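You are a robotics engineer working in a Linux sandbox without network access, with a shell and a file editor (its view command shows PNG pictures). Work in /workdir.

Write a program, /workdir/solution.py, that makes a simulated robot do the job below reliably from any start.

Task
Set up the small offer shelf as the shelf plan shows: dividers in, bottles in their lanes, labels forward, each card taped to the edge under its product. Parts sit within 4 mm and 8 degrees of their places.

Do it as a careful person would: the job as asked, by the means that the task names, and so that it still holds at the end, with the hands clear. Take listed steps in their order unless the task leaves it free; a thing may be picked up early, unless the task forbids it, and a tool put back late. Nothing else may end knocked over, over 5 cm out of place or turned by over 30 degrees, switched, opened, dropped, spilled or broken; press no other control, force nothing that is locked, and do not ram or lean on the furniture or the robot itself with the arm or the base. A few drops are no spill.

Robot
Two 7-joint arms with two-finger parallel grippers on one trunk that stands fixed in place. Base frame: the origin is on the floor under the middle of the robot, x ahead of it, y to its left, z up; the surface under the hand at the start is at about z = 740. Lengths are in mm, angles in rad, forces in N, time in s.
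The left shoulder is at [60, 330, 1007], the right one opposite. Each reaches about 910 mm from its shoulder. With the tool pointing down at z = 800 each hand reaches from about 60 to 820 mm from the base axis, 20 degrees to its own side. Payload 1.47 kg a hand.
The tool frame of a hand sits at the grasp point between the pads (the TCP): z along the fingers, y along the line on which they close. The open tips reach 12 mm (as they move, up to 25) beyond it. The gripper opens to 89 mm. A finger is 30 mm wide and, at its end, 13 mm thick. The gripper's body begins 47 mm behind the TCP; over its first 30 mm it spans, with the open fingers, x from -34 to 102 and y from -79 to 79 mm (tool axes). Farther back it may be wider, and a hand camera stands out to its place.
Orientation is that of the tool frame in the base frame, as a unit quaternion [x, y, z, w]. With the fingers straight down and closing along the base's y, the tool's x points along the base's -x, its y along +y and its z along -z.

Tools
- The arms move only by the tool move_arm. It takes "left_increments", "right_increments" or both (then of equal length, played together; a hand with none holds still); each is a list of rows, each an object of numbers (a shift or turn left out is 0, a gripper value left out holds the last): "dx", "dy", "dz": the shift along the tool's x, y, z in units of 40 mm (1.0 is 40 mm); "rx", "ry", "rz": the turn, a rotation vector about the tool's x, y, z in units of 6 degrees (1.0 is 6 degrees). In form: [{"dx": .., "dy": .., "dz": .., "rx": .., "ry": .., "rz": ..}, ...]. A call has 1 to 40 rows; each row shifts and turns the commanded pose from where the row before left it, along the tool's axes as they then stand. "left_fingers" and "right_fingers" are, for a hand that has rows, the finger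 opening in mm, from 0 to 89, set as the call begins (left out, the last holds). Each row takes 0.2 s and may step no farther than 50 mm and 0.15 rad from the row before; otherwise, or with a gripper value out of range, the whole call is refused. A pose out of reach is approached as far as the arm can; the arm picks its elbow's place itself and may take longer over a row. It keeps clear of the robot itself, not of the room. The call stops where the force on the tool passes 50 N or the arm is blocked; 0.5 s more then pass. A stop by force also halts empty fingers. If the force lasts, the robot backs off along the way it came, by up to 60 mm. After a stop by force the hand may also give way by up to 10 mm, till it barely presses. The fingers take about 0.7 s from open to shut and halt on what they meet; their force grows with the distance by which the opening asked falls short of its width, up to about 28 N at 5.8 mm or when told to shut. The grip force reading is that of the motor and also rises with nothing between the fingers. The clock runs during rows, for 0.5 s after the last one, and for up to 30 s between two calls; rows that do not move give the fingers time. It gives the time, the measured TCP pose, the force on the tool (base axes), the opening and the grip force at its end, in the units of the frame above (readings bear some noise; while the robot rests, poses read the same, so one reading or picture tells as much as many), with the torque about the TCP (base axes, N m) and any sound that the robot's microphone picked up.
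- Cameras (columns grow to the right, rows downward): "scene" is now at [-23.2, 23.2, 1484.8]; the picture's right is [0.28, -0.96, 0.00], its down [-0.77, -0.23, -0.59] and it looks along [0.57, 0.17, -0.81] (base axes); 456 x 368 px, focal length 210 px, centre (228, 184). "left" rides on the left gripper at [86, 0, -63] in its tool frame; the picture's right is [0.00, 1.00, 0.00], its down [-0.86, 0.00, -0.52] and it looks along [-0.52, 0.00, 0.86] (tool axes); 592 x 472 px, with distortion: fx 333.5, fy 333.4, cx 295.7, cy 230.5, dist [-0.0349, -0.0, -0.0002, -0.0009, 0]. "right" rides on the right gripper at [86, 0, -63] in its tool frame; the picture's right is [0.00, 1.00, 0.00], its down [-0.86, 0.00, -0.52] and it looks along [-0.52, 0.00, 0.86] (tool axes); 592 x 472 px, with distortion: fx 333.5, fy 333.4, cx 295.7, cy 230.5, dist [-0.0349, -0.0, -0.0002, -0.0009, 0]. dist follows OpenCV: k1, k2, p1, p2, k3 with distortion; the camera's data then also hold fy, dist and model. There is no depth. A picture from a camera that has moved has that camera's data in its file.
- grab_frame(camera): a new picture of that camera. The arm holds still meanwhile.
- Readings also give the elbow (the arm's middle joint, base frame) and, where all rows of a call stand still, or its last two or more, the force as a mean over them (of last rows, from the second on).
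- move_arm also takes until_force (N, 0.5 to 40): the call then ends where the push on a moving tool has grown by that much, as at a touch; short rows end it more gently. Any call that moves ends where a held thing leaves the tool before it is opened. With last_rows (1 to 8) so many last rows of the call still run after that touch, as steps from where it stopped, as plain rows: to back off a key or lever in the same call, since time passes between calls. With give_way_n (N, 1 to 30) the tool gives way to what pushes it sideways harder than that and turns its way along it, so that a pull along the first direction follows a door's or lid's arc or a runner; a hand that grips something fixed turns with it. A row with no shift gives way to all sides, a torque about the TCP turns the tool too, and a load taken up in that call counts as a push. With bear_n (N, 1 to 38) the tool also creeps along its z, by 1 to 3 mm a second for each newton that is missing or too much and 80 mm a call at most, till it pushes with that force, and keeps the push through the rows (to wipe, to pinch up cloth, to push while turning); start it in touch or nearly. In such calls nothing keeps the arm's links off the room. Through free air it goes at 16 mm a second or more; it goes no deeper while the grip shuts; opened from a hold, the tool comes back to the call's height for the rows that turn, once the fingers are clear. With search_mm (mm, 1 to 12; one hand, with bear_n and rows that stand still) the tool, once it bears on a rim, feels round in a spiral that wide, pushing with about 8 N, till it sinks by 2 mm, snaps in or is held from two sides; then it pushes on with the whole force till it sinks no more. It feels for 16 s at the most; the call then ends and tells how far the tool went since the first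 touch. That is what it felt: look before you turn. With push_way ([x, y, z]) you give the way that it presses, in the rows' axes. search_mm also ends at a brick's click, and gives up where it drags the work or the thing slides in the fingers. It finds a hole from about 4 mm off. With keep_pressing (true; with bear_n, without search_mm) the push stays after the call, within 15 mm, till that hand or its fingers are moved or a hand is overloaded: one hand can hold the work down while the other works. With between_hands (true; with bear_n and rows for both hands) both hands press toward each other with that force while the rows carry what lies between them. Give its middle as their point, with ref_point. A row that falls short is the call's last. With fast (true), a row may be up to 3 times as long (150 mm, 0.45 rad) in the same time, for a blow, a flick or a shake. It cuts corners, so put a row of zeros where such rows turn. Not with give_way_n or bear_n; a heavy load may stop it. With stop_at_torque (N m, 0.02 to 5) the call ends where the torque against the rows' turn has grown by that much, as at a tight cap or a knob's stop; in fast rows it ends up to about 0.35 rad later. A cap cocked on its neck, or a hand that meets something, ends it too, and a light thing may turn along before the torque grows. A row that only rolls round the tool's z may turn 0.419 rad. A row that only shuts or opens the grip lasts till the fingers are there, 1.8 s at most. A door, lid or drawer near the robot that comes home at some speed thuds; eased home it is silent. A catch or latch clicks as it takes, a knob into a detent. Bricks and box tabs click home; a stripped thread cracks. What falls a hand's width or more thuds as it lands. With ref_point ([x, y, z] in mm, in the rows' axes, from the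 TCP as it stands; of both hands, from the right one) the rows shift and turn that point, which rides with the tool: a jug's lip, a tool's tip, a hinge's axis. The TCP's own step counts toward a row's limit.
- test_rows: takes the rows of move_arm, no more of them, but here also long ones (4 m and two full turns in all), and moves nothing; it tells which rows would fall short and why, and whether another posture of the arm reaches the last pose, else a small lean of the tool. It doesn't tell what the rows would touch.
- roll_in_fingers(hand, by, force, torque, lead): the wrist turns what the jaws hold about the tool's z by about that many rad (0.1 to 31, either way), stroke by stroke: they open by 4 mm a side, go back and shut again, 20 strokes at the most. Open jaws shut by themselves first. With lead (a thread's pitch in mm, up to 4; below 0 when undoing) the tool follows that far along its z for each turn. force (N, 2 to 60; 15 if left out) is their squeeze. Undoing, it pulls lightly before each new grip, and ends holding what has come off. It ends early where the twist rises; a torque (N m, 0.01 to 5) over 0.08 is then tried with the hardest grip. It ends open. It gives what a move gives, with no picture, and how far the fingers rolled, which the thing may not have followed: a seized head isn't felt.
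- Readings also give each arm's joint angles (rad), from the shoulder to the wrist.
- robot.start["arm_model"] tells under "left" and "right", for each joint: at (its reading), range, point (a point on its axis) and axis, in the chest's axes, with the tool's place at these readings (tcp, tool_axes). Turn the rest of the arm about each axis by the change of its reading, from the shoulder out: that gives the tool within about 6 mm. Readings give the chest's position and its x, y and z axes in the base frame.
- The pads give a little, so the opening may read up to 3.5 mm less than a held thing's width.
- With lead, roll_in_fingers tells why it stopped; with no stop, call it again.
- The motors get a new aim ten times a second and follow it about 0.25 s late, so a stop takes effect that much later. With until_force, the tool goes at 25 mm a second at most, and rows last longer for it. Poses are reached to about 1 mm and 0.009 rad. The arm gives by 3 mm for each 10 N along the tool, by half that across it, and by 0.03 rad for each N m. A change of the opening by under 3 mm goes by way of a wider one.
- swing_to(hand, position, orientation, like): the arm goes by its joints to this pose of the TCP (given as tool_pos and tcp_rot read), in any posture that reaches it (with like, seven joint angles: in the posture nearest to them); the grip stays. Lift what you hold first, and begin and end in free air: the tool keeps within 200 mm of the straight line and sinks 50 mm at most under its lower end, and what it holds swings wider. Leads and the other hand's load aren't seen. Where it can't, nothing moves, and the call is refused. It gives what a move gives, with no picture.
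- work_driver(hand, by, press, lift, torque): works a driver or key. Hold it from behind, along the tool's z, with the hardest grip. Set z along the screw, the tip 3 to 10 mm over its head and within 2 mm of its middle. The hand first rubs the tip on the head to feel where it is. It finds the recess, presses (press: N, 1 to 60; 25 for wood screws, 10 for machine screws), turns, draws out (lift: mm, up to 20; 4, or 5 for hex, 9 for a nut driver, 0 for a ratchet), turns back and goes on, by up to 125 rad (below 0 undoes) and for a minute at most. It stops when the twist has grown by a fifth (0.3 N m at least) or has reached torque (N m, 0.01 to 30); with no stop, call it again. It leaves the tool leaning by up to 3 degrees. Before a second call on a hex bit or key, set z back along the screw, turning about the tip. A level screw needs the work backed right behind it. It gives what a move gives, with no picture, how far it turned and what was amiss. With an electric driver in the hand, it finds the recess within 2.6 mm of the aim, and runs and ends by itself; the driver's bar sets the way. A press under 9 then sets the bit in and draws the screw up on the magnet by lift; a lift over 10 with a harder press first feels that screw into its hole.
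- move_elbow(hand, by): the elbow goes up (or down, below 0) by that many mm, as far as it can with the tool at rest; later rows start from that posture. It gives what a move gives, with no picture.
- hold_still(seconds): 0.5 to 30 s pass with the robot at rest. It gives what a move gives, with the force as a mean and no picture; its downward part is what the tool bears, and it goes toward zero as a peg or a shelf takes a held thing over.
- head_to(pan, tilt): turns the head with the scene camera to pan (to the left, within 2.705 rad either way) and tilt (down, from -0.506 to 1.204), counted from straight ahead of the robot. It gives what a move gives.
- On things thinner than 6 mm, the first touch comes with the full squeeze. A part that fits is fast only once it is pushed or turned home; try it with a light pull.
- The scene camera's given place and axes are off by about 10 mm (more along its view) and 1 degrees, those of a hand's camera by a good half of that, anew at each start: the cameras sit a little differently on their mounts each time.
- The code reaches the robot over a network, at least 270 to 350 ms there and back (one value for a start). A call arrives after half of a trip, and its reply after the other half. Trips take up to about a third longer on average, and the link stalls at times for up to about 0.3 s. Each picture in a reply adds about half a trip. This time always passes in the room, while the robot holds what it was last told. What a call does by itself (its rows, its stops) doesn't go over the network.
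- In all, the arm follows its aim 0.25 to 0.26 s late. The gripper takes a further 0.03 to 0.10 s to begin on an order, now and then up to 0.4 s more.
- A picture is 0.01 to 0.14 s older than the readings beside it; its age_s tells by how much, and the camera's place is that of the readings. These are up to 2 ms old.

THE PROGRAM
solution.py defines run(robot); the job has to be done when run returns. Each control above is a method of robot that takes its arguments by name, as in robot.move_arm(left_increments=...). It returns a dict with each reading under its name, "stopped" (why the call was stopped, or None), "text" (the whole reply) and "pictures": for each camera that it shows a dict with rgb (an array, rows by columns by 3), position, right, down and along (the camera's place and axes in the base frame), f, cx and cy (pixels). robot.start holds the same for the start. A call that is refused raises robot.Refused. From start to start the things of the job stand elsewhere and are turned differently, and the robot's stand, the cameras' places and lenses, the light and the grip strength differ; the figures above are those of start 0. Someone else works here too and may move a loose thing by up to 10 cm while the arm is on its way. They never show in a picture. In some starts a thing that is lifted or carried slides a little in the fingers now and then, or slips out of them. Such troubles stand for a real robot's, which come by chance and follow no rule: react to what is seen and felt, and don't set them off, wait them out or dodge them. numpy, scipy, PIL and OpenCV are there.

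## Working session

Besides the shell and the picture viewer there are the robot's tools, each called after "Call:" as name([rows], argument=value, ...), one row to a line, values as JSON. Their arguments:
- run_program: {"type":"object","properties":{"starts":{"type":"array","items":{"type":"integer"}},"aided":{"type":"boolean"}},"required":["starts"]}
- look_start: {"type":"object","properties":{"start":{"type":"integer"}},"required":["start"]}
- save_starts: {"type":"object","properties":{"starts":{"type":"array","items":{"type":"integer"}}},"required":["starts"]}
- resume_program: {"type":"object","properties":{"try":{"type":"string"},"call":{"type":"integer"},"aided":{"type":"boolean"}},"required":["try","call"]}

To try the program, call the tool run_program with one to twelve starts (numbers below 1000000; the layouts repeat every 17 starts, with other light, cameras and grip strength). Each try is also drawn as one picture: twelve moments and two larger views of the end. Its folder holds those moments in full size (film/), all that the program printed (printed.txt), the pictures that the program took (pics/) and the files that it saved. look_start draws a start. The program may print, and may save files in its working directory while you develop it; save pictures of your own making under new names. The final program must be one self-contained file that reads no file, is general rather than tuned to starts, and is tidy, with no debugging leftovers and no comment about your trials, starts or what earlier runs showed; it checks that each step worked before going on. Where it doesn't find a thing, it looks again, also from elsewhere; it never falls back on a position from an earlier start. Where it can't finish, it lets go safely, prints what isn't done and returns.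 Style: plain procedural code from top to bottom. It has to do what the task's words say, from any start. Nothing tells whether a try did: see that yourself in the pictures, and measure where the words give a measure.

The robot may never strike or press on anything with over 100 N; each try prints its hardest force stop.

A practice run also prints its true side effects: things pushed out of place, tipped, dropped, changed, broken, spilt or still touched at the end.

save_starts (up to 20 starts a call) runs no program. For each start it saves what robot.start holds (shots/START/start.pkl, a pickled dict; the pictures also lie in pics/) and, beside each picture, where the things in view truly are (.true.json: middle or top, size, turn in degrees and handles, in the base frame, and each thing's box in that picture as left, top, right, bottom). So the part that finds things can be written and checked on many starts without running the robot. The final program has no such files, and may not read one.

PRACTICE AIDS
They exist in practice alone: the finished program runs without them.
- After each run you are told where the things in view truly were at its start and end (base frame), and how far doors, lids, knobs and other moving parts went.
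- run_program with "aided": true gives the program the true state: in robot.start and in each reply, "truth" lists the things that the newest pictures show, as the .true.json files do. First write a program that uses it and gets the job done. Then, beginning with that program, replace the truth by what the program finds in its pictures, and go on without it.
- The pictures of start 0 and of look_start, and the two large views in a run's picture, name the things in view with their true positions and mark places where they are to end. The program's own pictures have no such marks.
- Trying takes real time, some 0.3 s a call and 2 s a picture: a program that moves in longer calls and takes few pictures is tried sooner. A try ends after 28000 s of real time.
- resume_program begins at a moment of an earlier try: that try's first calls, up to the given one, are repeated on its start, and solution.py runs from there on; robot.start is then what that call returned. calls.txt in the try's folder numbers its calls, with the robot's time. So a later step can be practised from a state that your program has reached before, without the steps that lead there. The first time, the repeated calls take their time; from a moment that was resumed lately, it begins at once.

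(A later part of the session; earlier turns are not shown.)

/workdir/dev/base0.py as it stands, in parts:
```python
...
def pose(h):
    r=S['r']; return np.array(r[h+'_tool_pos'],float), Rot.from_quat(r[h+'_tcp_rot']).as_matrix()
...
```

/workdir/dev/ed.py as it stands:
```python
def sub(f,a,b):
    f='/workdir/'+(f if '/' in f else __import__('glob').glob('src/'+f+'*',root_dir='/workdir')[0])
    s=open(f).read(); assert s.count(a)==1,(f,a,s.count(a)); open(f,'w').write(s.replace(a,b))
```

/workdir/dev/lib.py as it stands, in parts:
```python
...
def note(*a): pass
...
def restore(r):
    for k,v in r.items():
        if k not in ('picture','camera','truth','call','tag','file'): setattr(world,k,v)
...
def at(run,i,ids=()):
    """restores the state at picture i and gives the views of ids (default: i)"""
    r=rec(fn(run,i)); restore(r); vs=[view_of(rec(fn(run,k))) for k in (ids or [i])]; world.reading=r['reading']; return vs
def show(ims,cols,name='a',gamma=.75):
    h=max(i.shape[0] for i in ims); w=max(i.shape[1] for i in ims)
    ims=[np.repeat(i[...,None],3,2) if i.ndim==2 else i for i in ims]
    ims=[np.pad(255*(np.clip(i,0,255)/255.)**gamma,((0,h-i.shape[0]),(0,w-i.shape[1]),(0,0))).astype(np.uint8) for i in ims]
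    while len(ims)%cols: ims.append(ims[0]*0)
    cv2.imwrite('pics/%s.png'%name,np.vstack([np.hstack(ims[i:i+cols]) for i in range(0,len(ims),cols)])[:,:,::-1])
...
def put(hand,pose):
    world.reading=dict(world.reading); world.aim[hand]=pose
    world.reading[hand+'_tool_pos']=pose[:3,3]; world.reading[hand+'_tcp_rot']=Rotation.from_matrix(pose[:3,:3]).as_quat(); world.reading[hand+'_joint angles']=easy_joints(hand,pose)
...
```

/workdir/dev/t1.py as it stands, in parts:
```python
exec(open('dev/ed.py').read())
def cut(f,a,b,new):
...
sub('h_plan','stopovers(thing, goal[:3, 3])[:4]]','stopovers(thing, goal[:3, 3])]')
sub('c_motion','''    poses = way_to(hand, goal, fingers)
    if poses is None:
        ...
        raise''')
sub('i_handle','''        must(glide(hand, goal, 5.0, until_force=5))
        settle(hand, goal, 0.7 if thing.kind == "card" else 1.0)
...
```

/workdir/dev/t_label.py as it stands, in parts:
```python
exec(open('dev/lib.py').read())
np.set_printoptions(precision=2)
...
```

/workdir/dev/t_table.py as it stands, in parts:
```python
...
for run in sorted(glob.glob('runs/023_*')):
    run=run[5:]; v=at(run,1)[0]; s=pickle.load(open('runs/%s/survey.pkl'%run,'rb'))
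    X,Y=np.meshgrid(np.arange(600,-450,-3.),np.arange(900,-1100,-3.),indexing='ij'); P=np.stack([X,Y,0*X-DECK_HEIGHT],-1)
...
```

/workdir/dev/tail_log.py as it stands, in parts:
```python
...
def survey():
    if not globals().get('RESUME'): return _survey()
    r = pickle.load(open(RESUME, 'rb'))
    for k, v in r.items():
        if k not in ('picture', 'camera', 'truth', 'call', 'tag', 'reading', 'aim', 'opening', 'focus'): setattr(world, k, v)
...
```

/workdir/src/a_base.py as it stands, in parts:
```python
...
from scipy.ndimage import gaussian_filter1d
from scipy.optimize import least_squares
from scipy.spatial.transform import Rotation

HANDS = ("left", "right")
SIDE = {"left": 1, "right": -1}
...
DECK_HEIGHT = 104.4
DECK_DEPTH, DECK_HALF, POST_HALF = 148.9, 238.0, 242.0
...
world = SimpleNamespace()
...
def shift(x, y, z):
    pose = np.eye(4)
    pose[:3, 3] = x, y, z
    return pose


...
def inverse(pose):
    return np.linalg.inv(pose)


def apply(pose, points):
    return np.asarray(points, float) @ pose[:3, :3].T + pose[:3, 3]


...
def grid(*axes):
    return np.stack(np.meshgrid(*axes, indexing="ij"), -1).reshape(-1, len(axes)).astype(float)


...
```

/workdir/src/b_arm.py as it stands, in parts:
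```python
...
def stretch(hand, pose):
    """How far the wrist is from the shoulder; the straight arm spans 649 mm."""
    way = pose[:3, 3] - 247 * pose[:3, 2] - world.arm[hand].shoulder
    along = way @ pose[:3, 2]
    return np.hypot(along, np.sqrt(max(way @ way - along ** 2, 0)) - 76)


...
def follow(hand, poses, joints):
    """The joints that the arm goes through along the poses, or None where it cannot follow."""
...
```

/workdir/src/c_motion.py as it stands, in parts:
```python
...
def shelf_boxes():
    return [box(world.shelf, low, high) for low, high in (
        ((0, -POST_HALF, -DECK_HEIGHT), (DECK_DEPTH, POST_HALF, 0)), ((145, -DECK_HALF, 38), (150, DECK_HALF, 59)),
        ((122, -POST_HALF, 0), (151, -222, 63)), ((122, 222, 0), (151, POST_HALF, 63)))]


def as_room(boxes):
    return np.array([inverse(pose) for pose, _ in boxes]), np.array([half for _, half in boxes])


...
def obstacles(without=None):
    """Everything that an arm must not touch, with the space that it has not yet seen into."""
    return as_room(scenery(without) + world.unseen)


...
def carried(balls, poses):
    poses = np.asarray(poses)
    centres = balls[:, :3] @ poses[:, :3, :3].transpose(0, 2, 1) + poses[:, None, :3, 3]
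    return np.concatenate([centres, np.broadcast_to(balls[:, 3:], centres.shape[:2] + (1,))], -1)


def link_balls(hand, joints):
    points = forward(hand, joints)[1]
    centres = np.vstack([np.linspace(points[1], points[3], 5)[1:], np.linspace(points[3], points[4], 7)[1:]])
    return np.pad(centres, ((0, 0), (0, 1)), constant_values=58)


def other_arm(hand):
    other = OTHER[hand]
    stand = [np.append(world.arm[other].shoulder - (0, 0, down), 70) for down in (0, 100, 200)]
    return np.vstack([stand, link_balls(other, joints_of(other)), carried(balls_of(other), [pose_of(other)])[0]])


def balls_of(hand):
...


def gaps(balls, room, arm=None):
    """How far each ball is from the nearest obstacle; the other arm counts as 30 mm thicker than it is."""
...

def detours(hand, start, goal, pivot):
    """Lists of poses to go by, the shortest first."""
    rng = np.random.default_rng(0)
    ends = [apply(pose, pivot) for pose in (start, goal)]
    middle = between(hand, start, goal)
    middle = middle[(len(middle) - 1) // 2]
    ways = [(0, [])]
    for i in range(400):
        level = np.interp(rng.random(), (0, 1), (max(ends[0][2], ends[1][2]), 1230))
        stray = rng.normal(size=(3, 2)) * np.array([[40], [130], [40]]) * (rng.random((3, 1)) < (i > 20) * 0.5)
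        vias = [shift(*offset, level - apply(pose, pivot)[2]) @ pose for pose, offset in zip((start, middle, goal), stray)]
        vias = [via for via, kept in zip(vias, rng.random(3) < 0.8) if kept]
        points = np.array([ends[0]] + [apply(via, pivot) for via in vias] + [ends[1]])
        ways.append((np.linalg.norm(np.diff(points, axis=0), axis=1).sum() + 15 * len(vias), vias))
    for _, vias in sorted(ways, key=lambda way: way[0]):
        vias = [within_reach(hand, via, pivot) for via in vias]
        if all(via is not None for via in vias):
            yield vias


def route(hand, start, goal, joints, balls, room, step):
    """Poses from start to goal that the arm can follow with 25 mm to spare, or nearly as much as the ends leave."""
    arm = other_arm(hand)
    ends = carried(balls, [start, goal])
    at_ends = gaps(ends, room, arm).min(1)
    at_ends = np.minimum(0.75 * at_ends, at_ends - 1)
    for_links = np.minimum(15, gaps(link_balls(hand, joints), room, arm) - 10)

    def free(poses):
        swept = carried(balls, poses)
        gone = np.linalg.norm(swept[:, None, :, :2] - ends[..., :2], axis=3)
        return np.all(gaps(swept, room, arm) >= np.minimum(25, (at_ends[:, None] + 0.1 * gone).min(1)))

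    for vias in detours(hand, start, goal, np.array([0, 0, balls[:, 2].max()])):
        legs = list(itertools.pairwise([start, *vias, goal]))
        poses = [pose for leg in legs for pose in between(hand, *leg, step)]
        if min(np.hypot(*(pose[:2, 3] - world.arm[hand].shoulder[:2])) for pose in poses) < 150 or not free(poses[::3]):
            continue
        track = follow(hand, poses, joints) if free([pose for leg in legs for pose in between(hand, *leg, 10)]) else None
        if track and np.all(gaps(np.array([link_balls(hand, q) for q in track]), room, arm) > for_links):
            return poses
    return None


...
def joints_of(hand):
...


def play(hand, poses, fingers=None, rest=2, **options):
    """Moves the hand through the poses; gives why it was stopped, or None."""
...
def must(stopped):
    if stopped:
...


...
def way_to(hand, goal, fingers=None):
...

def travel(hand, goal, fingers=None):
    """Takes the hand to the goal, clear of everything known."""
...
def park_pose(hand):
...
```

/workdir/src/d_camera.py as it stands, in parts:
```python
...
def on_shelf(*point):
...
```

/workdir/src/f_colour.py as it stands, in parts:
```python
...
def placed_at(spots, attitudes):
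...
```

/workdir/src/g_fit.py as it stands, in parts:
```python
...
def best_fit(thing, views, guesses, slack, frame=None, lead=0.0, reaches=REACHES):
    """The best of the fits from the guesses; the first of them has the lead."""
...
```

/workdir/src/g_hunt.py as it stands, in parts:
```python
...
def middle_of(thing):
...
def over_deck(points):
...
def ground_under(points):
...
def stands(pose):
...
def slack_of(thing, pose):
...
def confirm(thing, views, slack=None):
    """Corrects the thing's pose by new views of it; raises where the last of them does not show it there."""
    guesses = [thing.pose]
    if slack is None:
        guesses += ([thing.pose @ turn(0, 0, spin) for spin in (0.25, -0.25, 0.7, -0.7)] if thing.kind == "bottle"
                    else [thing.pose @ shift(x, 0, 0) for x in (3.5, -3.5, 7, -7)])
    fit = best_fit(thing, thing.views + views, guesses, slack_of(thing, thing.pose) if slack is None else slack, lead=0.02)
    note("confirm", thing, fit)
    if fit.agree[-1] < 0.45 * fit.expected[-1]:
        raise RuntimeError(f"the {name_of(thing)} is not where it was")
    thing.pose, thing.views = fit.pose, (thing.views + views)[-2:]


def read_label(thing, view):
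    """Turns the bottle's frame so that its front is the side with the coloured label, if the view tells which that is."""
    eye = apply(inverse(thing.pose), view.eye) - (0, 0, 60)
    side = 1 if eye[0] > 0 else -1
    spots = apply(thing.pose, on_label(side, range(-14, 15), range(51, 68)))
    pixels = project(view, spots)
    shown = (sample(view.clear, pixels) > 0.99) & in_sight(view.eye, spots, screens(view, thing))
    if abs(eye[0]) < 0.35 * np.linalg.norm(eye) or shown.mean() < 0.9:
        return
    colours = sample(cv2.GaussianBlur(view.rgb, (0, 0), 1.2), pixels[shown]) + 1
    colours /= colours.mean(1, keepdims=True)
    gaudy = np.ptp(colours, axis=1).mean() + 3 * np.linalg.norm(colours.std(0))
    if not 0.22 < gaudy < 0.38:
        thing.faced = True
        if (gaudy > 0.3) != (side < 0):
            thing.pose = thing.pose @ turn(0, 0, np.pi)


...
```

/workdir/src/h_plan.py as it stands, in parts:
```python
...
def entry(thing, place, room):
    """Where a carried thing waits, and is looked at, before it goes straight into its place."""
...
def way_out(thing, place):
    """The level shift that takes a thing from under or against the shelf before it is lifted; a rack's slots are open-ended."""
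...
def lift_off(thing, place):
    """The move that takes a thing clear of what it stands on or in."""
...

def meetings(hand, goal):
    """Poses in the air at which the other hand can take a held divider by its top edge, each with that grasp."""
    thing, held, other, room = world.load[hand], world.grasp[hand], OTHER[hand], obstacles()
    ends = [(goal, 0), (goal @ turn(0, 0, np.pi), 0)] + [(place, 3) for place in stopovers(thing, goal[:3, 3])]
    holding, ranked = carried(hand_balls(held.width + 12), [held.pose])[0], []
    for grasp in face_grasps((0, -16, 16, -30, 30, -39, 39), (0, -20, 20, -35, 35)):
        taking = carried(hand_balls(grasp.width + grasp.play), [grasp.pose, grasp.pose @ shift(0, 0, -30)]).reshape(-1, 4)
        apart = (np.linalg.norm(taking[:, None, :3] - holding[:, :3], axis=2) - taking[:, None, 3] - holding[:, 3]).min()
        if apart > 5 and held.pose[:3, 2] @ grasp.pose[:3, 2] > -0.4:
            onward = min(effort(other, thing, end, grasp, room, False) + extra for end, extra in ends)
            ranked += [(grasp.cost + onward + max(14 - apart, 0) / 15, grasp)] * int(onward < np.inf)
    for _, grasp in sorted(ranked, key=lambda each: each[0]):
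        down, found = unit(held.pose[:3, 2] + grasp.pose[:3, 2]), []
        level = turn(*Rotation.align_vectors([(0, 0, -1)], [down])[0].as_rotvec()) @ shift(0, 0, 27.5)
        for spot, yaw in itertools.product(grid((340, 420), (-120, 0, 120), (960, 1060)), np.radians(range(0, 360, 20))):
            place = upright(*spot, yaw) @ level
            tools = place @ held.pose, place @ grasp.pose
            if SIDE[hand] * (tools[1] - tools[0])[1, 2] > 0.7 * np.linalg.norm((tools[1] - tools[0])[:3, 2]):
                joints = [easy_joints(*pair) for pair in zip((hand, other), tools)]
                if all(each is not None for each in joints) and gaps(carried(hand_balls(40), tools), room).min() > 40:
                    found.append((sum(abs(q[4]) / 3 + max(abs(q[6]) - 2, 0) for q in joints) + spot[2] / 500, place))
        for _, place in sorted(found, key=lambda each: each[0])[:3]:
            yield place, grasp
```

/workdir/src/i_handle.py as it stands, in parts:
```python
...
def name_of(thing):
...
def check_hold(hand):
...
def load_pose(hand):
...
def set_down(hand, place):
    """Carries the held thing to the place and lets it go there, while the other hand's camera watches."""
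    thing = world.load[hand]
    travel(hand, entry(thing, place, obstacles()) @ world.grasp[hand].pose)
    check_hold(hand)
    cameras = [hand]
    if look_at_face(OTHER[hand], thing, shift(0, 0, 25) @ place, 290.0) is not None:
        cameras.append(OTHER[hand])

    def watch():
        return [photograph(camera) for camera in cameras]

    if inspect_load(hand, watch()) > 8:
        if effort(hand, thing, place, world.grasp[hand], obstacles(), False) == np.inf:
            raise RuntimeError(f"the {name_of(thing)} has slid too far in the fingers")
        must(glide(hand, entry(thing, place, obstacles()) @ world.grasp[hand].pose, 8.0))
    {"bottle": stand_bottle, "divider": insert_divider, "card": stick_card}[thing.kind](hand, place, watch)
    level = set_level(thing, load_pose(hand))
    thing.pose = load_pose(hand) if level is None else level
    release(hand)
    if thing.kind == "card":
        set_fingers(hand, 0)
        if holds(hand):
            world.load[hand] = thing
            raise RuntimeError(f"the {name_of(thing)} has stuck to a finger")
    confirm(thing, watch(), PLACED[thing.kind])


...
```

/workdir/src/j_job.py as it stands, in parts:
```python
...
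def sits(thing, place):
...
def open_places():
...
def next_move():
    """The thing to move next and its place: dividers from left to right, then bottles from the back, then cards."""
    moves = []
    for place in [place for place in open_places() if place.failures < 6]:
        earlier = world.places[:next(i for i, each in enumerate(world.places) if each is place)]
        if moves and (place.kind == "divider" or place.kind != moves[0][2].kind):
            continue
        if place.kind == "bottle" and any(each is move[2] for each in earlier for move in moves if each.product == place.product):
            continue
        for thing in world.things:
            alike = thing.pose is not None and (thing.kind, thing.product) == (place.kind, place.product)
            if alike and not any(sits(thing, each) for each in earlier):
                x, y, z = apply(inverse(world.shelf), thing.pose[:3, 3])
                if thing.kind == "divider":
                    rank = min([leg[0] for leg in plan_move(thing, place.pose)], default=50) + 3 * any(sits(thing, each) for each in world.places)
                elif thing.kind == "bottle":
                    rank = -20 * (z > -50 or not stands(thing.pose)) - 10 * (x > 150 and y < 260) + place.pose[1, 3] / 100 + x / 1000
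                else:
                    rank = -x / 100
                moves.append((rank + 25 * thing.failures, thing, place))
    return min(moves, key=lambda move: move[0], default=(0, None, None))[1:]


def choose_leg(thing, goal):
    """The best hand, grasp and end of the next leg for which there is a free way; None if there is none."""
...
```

View /workdir/pics/a.png

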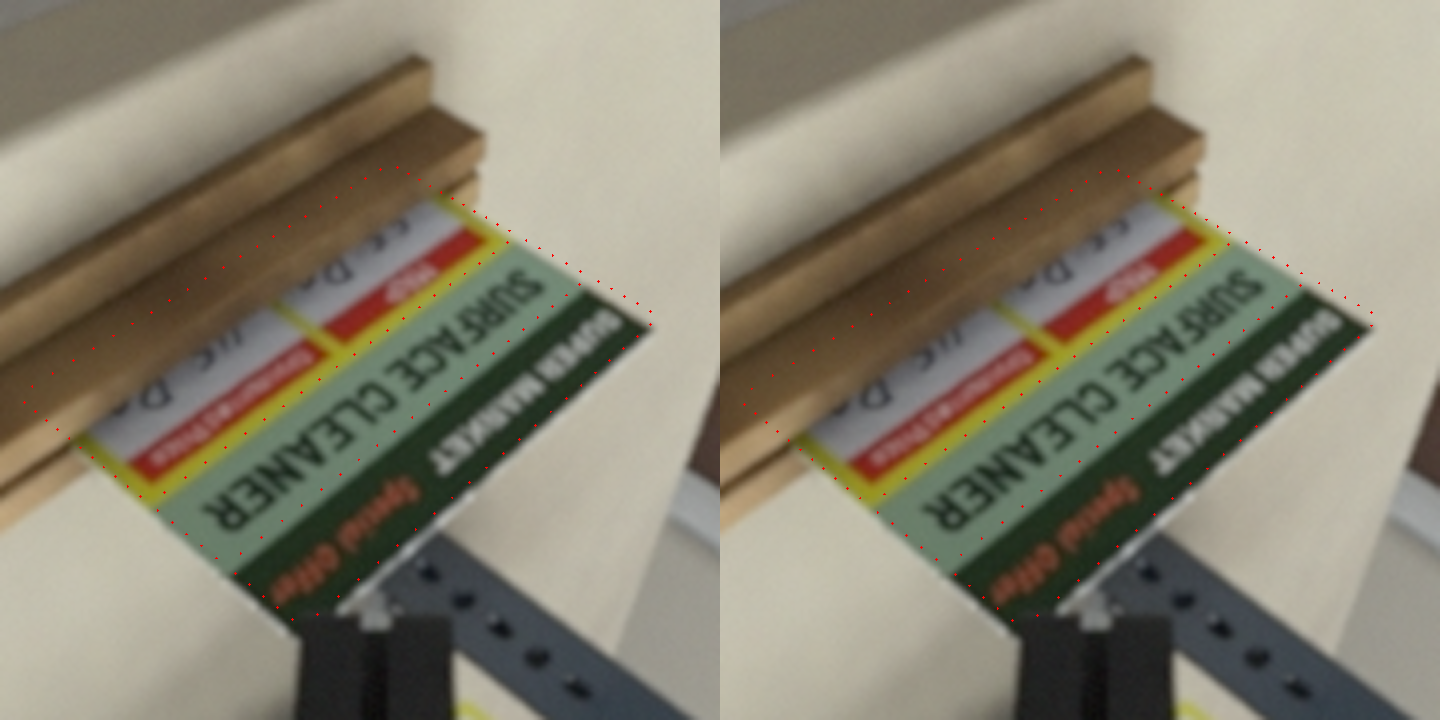

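```bash
cd /workdir && export OMP_NUM_THREADS=1 OPENBLAS_NUM_THREADS=1 && cat > /tmp/e2.py <<'E'
exec(open('dev/ed.py').read())
sub('g_hunt','''    if not 0.22 < gaudy < 0.38:
        thing.faced = True
        if (gaudy > 0.3) != (side < 0):''','''    if not 0.38 < gaudy < 0.56:
        thing.faced = True
        if (gaudy > 0.5) != (side < 0):''')
sub('g_hunt','''    fit = best_fit(thing, thing.views + views, guesses, slack_of(thing, thing.pose) if slack is None else slack, lead=0.02)
    note("confirm", thing, fit)
    if fit.agree[-1] < 0.45 * fit.expected[-1]:
        raise RuntimeError(f"the {name_of(thing)} is not where it was")
    thing.pose, thing.views = fit.pose, (thing.views + views)[-2:]
''','''    for used, least in ((thing.views + views, 0.45), (views, 0.6)):
        fit = best_fit(thing, used, guesses, slack_of(thing, thing.pose) if slack is None else slack, lead=0.02)
        note("confirm", thing, fit)
        if fit.agree[-1] >= least * fit.expected[-1]:
            thing.pose, thing.views = fit.pose, used[-2:]
            return
    raise RuntimeError(f"the {name_of(thing)} is not where it was")
''')
sub('a_base','''from scipy.optimize import least_squares
from scipy.spatial.transform import Rotation''','''from scipy.optimize import least_squares
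from scipy.sparse.csgraph import dijkstra
from scipy.spatial import KDTree
from scipy.spatial.transform import Rotation''')
sub('h_plan','''def meetings(hand, goal):''','''def crowding(spots, thing):
    """How bad a place each spot is to hold a bottle high over: close to other loose things, or behind the shelf."""
    others = np.array([middle_of(other)[:2] for other in world.things
                       if other is not thing and other.pose is not None and not over_deck(middle_of(other))]).reshape(-1, 2)
    x, y, _ = apply(inverse(world.shelf), spots).T
    nearness = np.maximum(150 - np.linalg.norm(spots[:, None, :2] - others, axis=2), 0)
    return 2 * nearness.sum(1) + 400 * ((x > DECK_DEPTH) & (np.abs(y) < DECK_HALF + 40))


def low_way(hand, goal):
    """Poses that carry a lifted bottle low over the table, round the other things, to where it best rises to the deck."""
    start, room, balls, arm = world.aim[hand], obstacles(), balls_of(hand), other_arm(hand)
    steps = grid(range(-405, 406, 15), range(-405, 406, 15), (0,))
    steps = steps[np.argsort(np.linalg.norm(steps, axis=1))]
    poses = placed_at(steps, [start])
    gap = np.concatenate([gaps(carried(balls, part), room, arm).min(1) for part in np.array_split(poses, 20)])
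    spots = load_pose(hand)[:3, 3] + steps
    free = gap >= np.minimum(14, gap[0] + 0.1 * np.linalg.norm(steps, axis=1))
    free &= [stretch(hand, pose) < max(635, stretch(hand, start) + 1) for pose in poses]
    free &= [cv2.pointPolygonTest(world.table, tuple(spot[:2]), True) > -15 for spot in spots]
    free[0] = True
    poses, spots, tree = poses[free], spots[free], KDTree(steps[free])
    lengths, before = dijkstra(tree.sparse_distance_matrix(tree, 22.0), indices=0, return_predecessors=True)
    outside = gaps(np.pad(spots, ((0, 0), (0, 1))), as_room(shelf_boxes()[:1]))
    costs = 0.3 * lengths + 2 * outside + 0.5 * np.linalg.norm((spots - goal[:3, 3])[:, :2], axis=1) + crowding(spots, world.load[hand])
    for end in np.argsort(costs)[:60:10]:
        way = [end]
        while before[way[0]] > 0:
            way.insert(0, before[way[0]])
        track = follow(hand, poses[way], joints_of(hand)) if costs[end] < costs[0] else None
        if track and gaps(np.array([link_balls(hand, q) for q in track]), room, arm).min() > 15:
            if route(hand, poses[end], goal, track[-1], balls, room, 30.0) is not None:
                return list(poses[way])
    return []


def meetings(hand, goal):''')
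sub('i_handle','''    thing = world.load[hand]
    travel(hand, entry(thing, place, obstacles()) @ world.grasp[hand].pose)
    check_hold(hand)
''','''    thing = world.load[hand]
    goal = entry(thing, place, obstacles()) @ world.grasp[hand].pose
    if thing.kind == "bottle" and over_deck(place[:3, 3]) and not over_deck(load_pose(hand)[:3, 3]):
        must(play(hand, low_way(hand, goal), rest=1))
    travel(hand, goal)
    check_hold(hand)
''')
E
python3 /tmp/e2.py && cat > dev/t_all.py <<'E'
# offline: plans the whole job from logged surveys and draws the bottles' ways
exec(open('dev/lib.py').read())
def park(h): put(h,park_pose(h)); world.opening[h]=40; world.reading[h+'_width']=40
runs=sys.argv[2:]; ims=[]
for run in runs:
    at(run,16); restore(pickle.load(open('runs/%s/survey.pkl'%run,'rb'))); world.snags=[]
    for h in HANDS: park(h)
    for t in world.things: t.failures=0; t.views=[]
    for p in world.places: p.failures=0
    im=np.full((400,560,3),255,np.uint8); S=inverse(world.shelf)
    px=lambda p:(lambda q:(int((520-q[1])/2),int((480-q[0])/2)))(apply(S,p))
    cv2.rectangle(im,px(on_shelf(0,238,0)),px(on_shelf(149,-238,0)),(150,150,200),-1); cv2.rectangle(im,px(on_shelf(-205,455,0)),px(on_shelf(480,-900,0)),(0,0,0),1)
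    cv2.line(im,px(apply(world.plan,(0,-213,-34))),px(apply(world.plan,(0,213,-34))),(0,0,0),2)
    for t in world.things:
        if t.pose is None: continue
        if t.kind=='bottle': cv2.circle(im,px(t.pose[:3,3]),13,(180,180,180),-1)
        else: cv2.line(im,px(apply(t.pose,(0,-50,0))),px(apply(t.pose,(0,50,0))),(0,0,0),2)
    log=[]; t0=time.time(); nb=0; over=0
    for n in range(30):
        t,p=next_move()
        if t is None: break
        leg=choose_leg(t,p.pose)
        if leg is None: log.append('NO-'+name_of(t)); t.failures+=1; p.failures+=3; continue
        hand,g,end=leg
        log.append('%s%s%s%s%s'%(hand[0].upper(),t.kind[0],'' if sits(SimpleNamespace(**{**vars(t),'pose':end}),p) else '*','(s%.2f y%d p%d)'%(g.skew,g.pose[1,3],g.play) if g.skew else '','(out)' if way_out(t,t.pose).any() else ''))
        if t.kind=='bottle':
            nb+=1; cv2.putText(im,str(nb),px(t.pose[:3,3]),0,.5,(0,0,0),1)
            put(hand,lift_off(t,t.pose)@t.pose@g.pose); world.load[hand],world.grasp[hand]=t,g; world.reading[hand+'_width']=g.width; world.opening[hand]=0
            goal=entry(t,end,obstacles())@g.pose; way=[world.aim[hand]]
            if over_deck(end[:3,3]) and not over_deck(t.pose[:3,3]): way+=low_way(hand,goal)
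            put(hand,way[-1]); hi=way_to(hand,goal)
            if hi is None: log.append('NOWAY'); hi=[]
            P=[(w@inverse(g.pose))[:3,3] for w in way+hi]
            O=np.array([middle_of(o)[:2] for o in world.things if o is not t and o.pose is not None and o.kind!='divider']); 
            over+=sum(np.linalg.norm(O-b[:2],axis=1).min()<60 and b[2]>ground_under(b)+100 for b in P)
            for a,b in zip(P,P[1:]):
                h=b[2]-ground_under(b); cv2.line(im,px(a),px(b),(0,160,0) if h<40 else (0,0,255) if h<100 else (255,0,0),1)
            world.load[hand]=None; park(hand)
        t.pose=end.copy()
    print(run,'%.0fs'%(time.time()-t0),'open',len(open_places()),'over',over,' '.join(log),flush=True)
    cv2.putText(im,run,(5,16),0,.55,(255,0,255),2); ims.append(im)
show(ims,3,sys.argv[1],1)
E
(python3 dev/t_all.py a 023_start19 023_start20 023_start22 023_start25 019_start0 019_start1 > /tmp/o1 2>&1 & python3 dev/t_all.py b 023_start27 023_start28 023_start29 023_start30 021_start4 021_start6 > /tmp/o2 2>&1; wait); cat /tmp/o1 /tmp/o2
```

```text
023_start19 55s open 0 over 12 Rd Rd Rd Rd Rd Rb Rb Rb Rb Rb Lb Lb Lb* NOWAY Lb Rc Rc Rc Rc
023_start20 51s open 0 over 6 Ld Rd Rd Rd Rd Lb Lb Lb Rb Lb Lb Lb Lb Rc Lc Rc Rc
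023_start22 65s open 0 over 10 Rd Rd Rd Rd Rd Rb Rb Lb Rb Lb Lb Lb Lb Lc Lc Rc Lc
023_start25 60s open 0 over 15 Rd Rd Rd Rd Rd Lb*(out) Rb Rb Rb Lb Rb Lb Lb Lb Lc(s-0.16 y-15 p11) Rc(s-0.08 y0 p23) Lc(s-0.08 y0 p23) Rc
019_start0 49s open 1 over 12 Ld Ld Ld Rd Rd Lb Lb Lb Lb Lb(out) Lb Lb Lb Rc Lc Lc
Traceback (most recent call last):
  File "/workdir/dev/t_all.py", line 6, in <module>
    at(run,16); restore(pickle.load(open('runs/%s/survey.pkl'%run,'rb'))); world.snags=[]
                                    ~~~~^^^^^^^^^^^^^^^^^^^^^^^^^^^^^^^
FileNotFoundError: [Errno 2] No such file or directory: 'runs/019_start1/survey.pkl'
023_start27 42s open 0 over 10 Rd Rd Rd Rd Rd Rb Rb Rb Rb Lb Lb Lb Lb Lc Rc Rc Lc
023_start28 54s open 0 over 0 Ld(out) Rd Rd Rd Rd Lb Lb Lb Lb Lb Lb Lb Lb Lc Lc Lc Lc
023_start29 65s open 0 over 26 Rd Rd Rd Rd Rd Lb Lb Lb Lb Lb Lb Lb Lb(out) Lc Lc Lc Rc
023_start30 71s open 0 over 18 Ld Ld Ld Rd Rd Lb Lb(out) Lb Lb(out) Lb Lb Lb Lb Rc Lc Lc Rc
021_start4 61s open 0 over 28 Rd Rd Rd Rd Rd Lb Lb NOWAY Rb Lb Lb Rb(out) Lb Lb Lc Rc Lc Rc
021_start6 49s open 0 over 12 Rd Rd Rd Rd Rd Lb(out) Rb Lb Rb Lb Lb NOWAY Lb(out) Lb Rc Rc Rc Lc
```

View /workdir/pics/a.png

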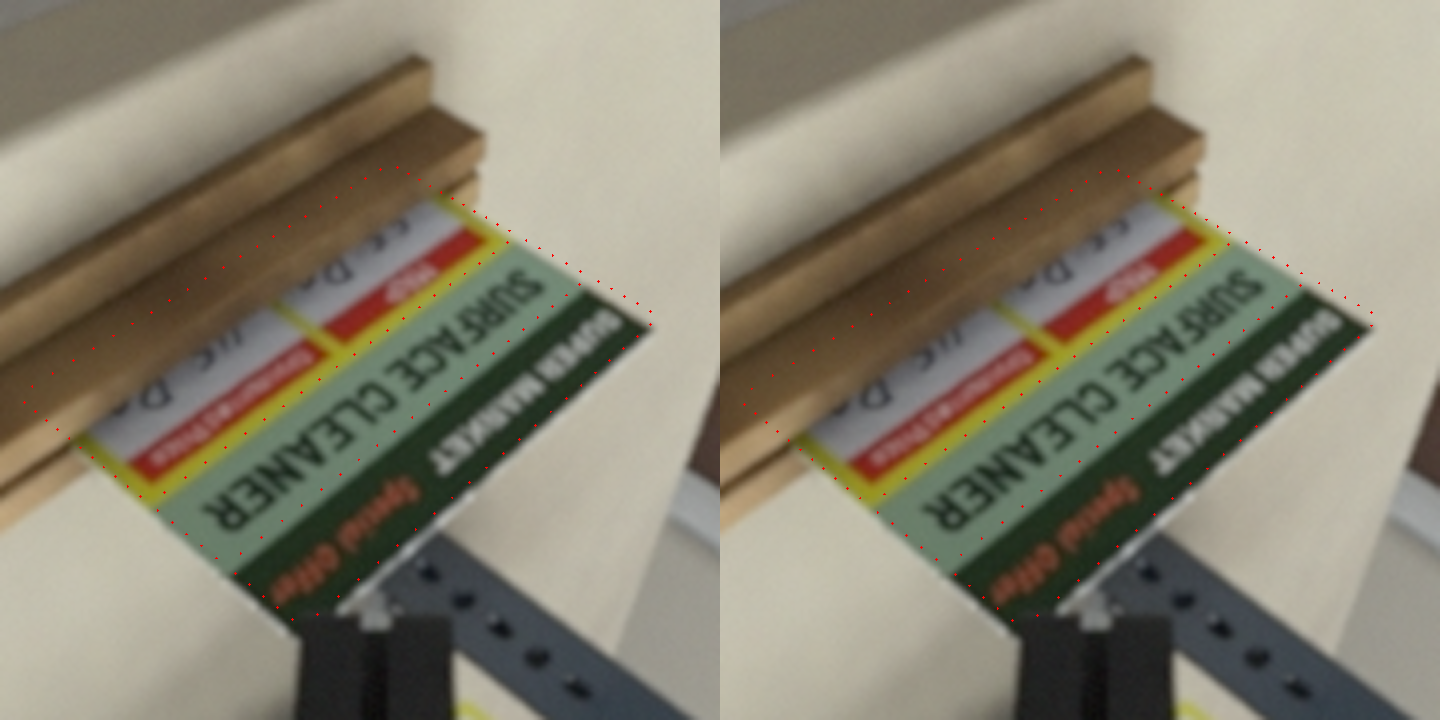

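View /workdir/pics/b.png

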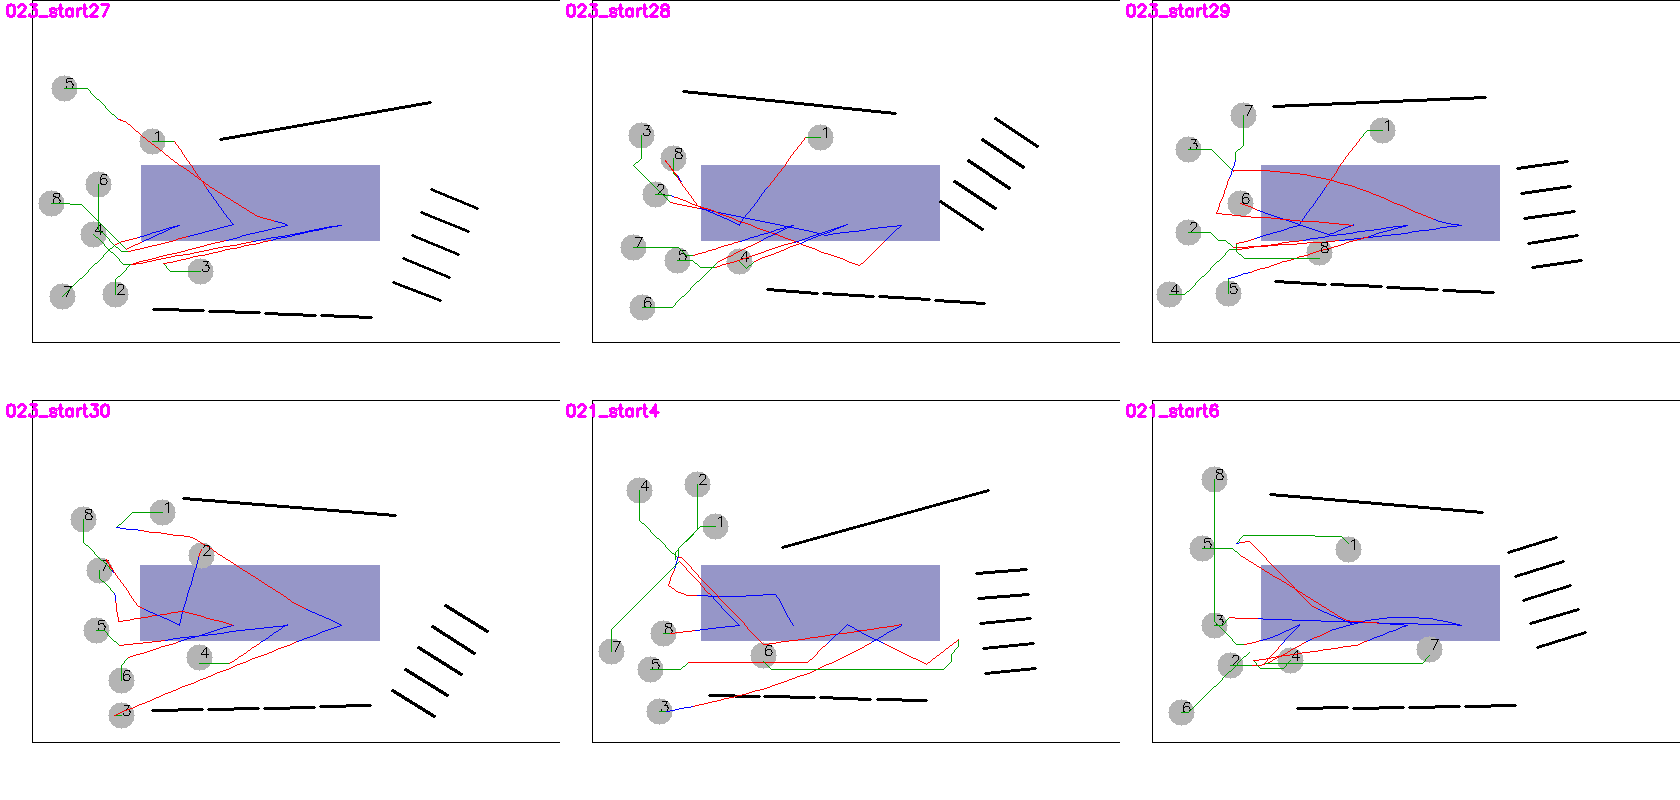

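```bash
cd /workdir && export OMP_NUM_THREADS=1 OPENBLAS_NUM_THREADS=1 && cat > /tmp/e3.py <<'E'
exec(open('dev/ed.py').read())
sub('c_motion','''def detours(hand, start, goal, pivot):
    """Lists of poses to go by, the shortest first."""''','''def detours(hand, start, goal, pivot, hazard):
    """Lists of poses to go by: the shortest first, counting each stretch of the pivot's way by the hazard there."""''')
sub('c_motion','''    ways = [(0, [])]
    for i in range(400):
        level = np.interp(rng.random(), (0, 1), (max(ends[0][2], ends[1][2]), 1230))
        stray = rng.normal(size=(3, 2)) * np.array([[40], [130], [40]]) * (rng.random((3, 1)) < (i > 20) * 0.5)
        vias = [shift(*offset, level - apply(pose, pivot)[2]) @ pose for pose, offset in zip((start, middle, goal), stray)]
        vias = [via for via, kept in zip(vias, rng.random(3) < 0.8) if kept]
        points = np.array([ends[0]] + [apply(via, pivot) for via in vias] + [ends[1]])
        ways.append((np.linalg.norm(np.diff(points, axis=0), axis=1).sum() + 15 * len(vias), vias))
''','''    ways = []
    for i in range(400 if hazard is None else 1200):
        level = np.interp(rng.random() ** (1 if hazard is None else 3), (0, 1), (max(ends[0][2], ends[1][2]), 1230))
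        stray = rng.normal(size=(3, 2)) * np.array([[40], [130], [40]]) * (rng.random((3, 1)) < (i > 20) * 0.5)
        vias = [shift(*offset, level - apply(pose, pivot)[2]) @ pose for pose, offset in zip((start, middle, goal), stray)]
        vias = [via for via, kept in zip(vias, rng.random(3) < 0.8) if kept and i]
        points = np.array([ends[0]] + [apply(via, pivot) for via in vias] + [ends[1]])
        weights = 1 if hazard is None else hazard(np.linspace(points[:-1], points[1:], 12).reshape(-1, 3)).reshape(12, -1).mean(0)
        ways.append(((weights * np.linalg.norm(np.diff(points, axis=0), axis=1)).sum() + 15 * len(vias), vias))
''')
sub('c_motion','''def route(hand, start, goal, joints, balls, room, step):
    """Poses from start to goal that the arm can follow with 25 mm to spare, or nearly as much as the ends leave."""
    arm = other_arm(hand)
''','''def route(hand, start, goal, joints, balls, room, step, hazard=None):
    """Poses from start to goal that the arm can follow with 25 mm to spare, or nearly as much as the ends leave."""
    arm = other_arm(hand)
    pivot = np.array([0, 0, balls[:, 2].max()]) if hazard is None else inverse(world.grasp[hand].pose)[:3, 3]
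''')
sub('c_motion','detours(hand, start, goal, np.array([0, 0, balls[:, 2].max()]))','detours(hand, start, goal, pivot, hazard)')
s=open('src/h_plan.py').read()
a=s.index('def crowding('); b=s.index('def meetings(')
s=s[:a]+'''def fall_hazard(bottle):
    """A measure of what the bottle's fall from given points would do: by its height, and by what it would fall on or behind."""
    others = np.array([middle_of(thing) for thing in world.things
                       if thing is not bottle and thing.pose is not None and thing.kind != "divider"]).reshape(-1, 3)
    to_shelf = inverse(world.shelf)

    def hazard(points):
        x, y, z = apply(to_shelf, points).T
        height = z + DECK_HEIGHT * ((x < 20) | (x > 135) | (np.abs(y) > 225) | (z < 0))
        nearness = np.clip(1.6 - np.linalg.norm(points[:, None, :2] - others[:, :2], axis=2) / 80, 0, 1)
        below = np.clip((points[:, None, 2] - others[:, 2]) / 80 + 0.3, 0, 1)
        return 1 + np.maximum(height - 30, 0) / 30 * (1 + ((x > 135) & (np.abs(y) < 270))) + 10 * (nearness * below).sum(1)

    return hazard


def low_way(hand, goal):
    """Poses that carry a bottle low over the table, round the other things, and up only beside the deck; or None."""
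    start, room, balls, arm = world.aim[hand], obstacles(), balls_of(hand), other_arm(hand)
    steps = grid(range(-405, 406, 15), range(-405, 406, 15), (0,))
    steps = steps[np.argsort(np.linalg.norm(steps, axis=1))]
    poses, spots, hazard = placed_at(steps, [start]), load_pose(hand)[:3, 3] + steps, fall_hazard(world.load[hand])
    gap = np.concatenate([gaps(carried(balls, part), room, arm).min(1) for part in np.array_split(poses, 20)])
    free = gap >= np.minimum(14, gap[0] + 0.1 * np.linalg.norm(steps, axis=1))
    free &= [stretch(hand, pose) < max(635, stretch(hand, start) + 1) for pose in poses]
    free &= [cv2.pointPolygonTest(world.table, tuple(spot[:2]), True) > -15 for spot in spots]
    free[0] = True
    poses, spots, tree = poses[free], spots[free], KDTree(steps[free])
    lengths, before = dijkstra(tree.sparse_distance_matrix(tree, 22.0), indices=0, return_predecessors=True)
    end = (goal @ inverse(world.grasp[hand].pose))[:3, 3]
    raised = np.column_stack([spots[:, :2], np.full(len(spots), end[2])])
    aboard = apply(world.shelf, np.clip(apply(inverse(world.shelf), raised), (25, -220, 0), (75, 220, 200)))
    costs = lengths + sum(np.linalg.norm(last - first, axis=1) * np.mean([hazard(part) for part in np.linspace(first, last, 8)], 0)
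                          for first, last in itertools.pairwise([spots, raised, aboard, np.broadcast_to(end, spots.shape)]))
    for index in [index for index in np.argsort(costs)[:48:8] if costs[index] < costs[0]] + [0]:
        way = [index]
        while before[way[0]] > 0:
            way.insert(0, before[way[0]])
        track = follow(hand, poses[way], joints_of(hand))
        if track and (index == 0 or gaps(np.array([link_balls(hand, q) for q in track]), room, arm).min() > 15):
            onward = route(hand, poses[index], goal, track[-1], balls, room, 20.0, hazard)
            if onward is not None:
                return list(poses[way]) + onward
    return None


'''+s[b:]
open('src/h_plan.py','w').write(s)
sub('i_handle','''    if thing.kind == "bottle" and over_deck(place[:3, 3]) and not over_deck(load_pose(hand)[:3, 3]):
        must(play(hand, low_way(hand, goal), rest=1))
    travel(hand, goal)
''','''    rises = thing.kind == "bottle" and over_deck(place[:3, 3]) and not over_deck(load_pose(hand)[:3, 3])
    poses = low_way(hand, goal) if rises else None
    if poses is None:
        travel(hand, goal)
    else:
        must(play(hand, poses, rest=3))
''')
sub('j_job','''                    rank = -20 * (z > -50 or not stands(thing.pose)) - 10 * (x > 150 and y < 260) + place.pose[1, 3] / 100 + x / 1000
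''','''                    bars = place.pose[0, 3] < on_shelf(100, 0, 0)[0] and any(
                        each.kind == "bottle" and each.pose[1, 3] < place.pose[1, 3] - 50 for each in open_places())
                    rank = (15 * bars - 20 * (z > -50 or not stands(thing.pose)) - 5 * (x > 150 and y < 260)
                            + np.hypot(max(abs(x - 60) - 60, 0), max(abs(y) - DECK_HALF, 0)) / 100)
''')
sub('dev/t_all.py','''            if over_deck(end[:3,3]) and not over_deck(t.pose[:3,3]): way+=low_way(hand,goal)
            put(hand,way[-1]); hi=way_to(hand,goal)
''','''            hi=low_way(hand,goal) if over_deck(end[:3,3]) and not over_deck(t.pose[:3,3]) else None
            if hi is None: log.append('(hi)'); hi=way_to(hand,goal)
''')
E
python3 /tmp/e3.py; (python3 dev/t_all.py a 023_start19 023_start20 023_start22 023_start25 021_start7 021_start9 > /tmp/o1 2>&1 & python3 dev/t_all.py b 023_start27 023_start28 023_start29 023_start30 021_start4 021_start6 > /tmp/o2 2>&1; wait); cat /tmp/o1 /tmp/o2; python3 -c "
import cv2,numpy as np
cv2.imwrite('pics/a.png',np.vstack([cv2.imread('pics/a.png'),cv2.imread('pics/b.png')]))"
```

```text
023_start19 39s open 0 over 0 Rd Rd Rd Rd Rd Rb Rb Rb Rb Rb Lb Lb Lb* Lb (hi) Rc Rc Rc Rc
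023_start20 37s open 0 over 0 Ld Rd Rd Rd Rd Lb Lb Rb Lb Lb Lb Lb Lb Rc Lc Rc Rc
023_start22 44s open 0 over 4 Rd Rd Rd Rd Rd Rb Lb Lb Lb Rb Rb Lb Lb Lc Lc Rc Lc
023_start25 47s open 0 over 7 Rd Rd Rd Rd Rd Lb*(out) Rb (hi) Rb Lb Rb Rb Lb Lb Lb Lc(s-0.16 y-15 p11) Rc(s-0.08 y0 p23) Lc(s-0.08 y0 p23) Rc
021_start7 52s open 0 over 0 Rd Rd Rd Rd Rd Lb(out) Rb Lb Rb Rb Lb* Rb (hi) Lb Lb Lc Rc Rc Rc
021_start9 54s open 0 over 5 Rd Rd Rd Rd Rd Lb Lb(out) Rb Lb Lb Lb Lb Lb Rc Rc Lc Rc
023_start27 37s open 0 over 0 Rd Rd Rd Rd Rd Rb Rb Rb Rb Lb Lb Lb Rb Lc Rc Rc Lc
023_start28 39s open 0 over 0 Ld(out) Rd Rd Rd Rd Lb Lb Lb Lb Lb Lb Lb Lb Lc Lc Lc Lc
023_start29 43s open 0 over 0 Rd Rd Rd Rd Rd Lb Lb Lb Lb Lb Lb Lb Lb(out) Lc Lc Lc Rc
023_start30 46s open 0 over 6 Ld Ld Ld Rd Rd Lb(out) Lb Lb(out) Lb Lb Lb Lb Lb Rc Lc Lc Rc
021_start4 37s open 0 over 0 Rd Rd Rd Rd Rd Lb Rb(out) Lb Rb Lb Lb Lb Lb Lc Rc Lc Rc
021_start6 49s open 0 over 0 Rd Rd Rd Rd Rd Lb(out) Lb(out) Rb Rb Lb Lb Lb Lb Rc Rc Rc Lc
```

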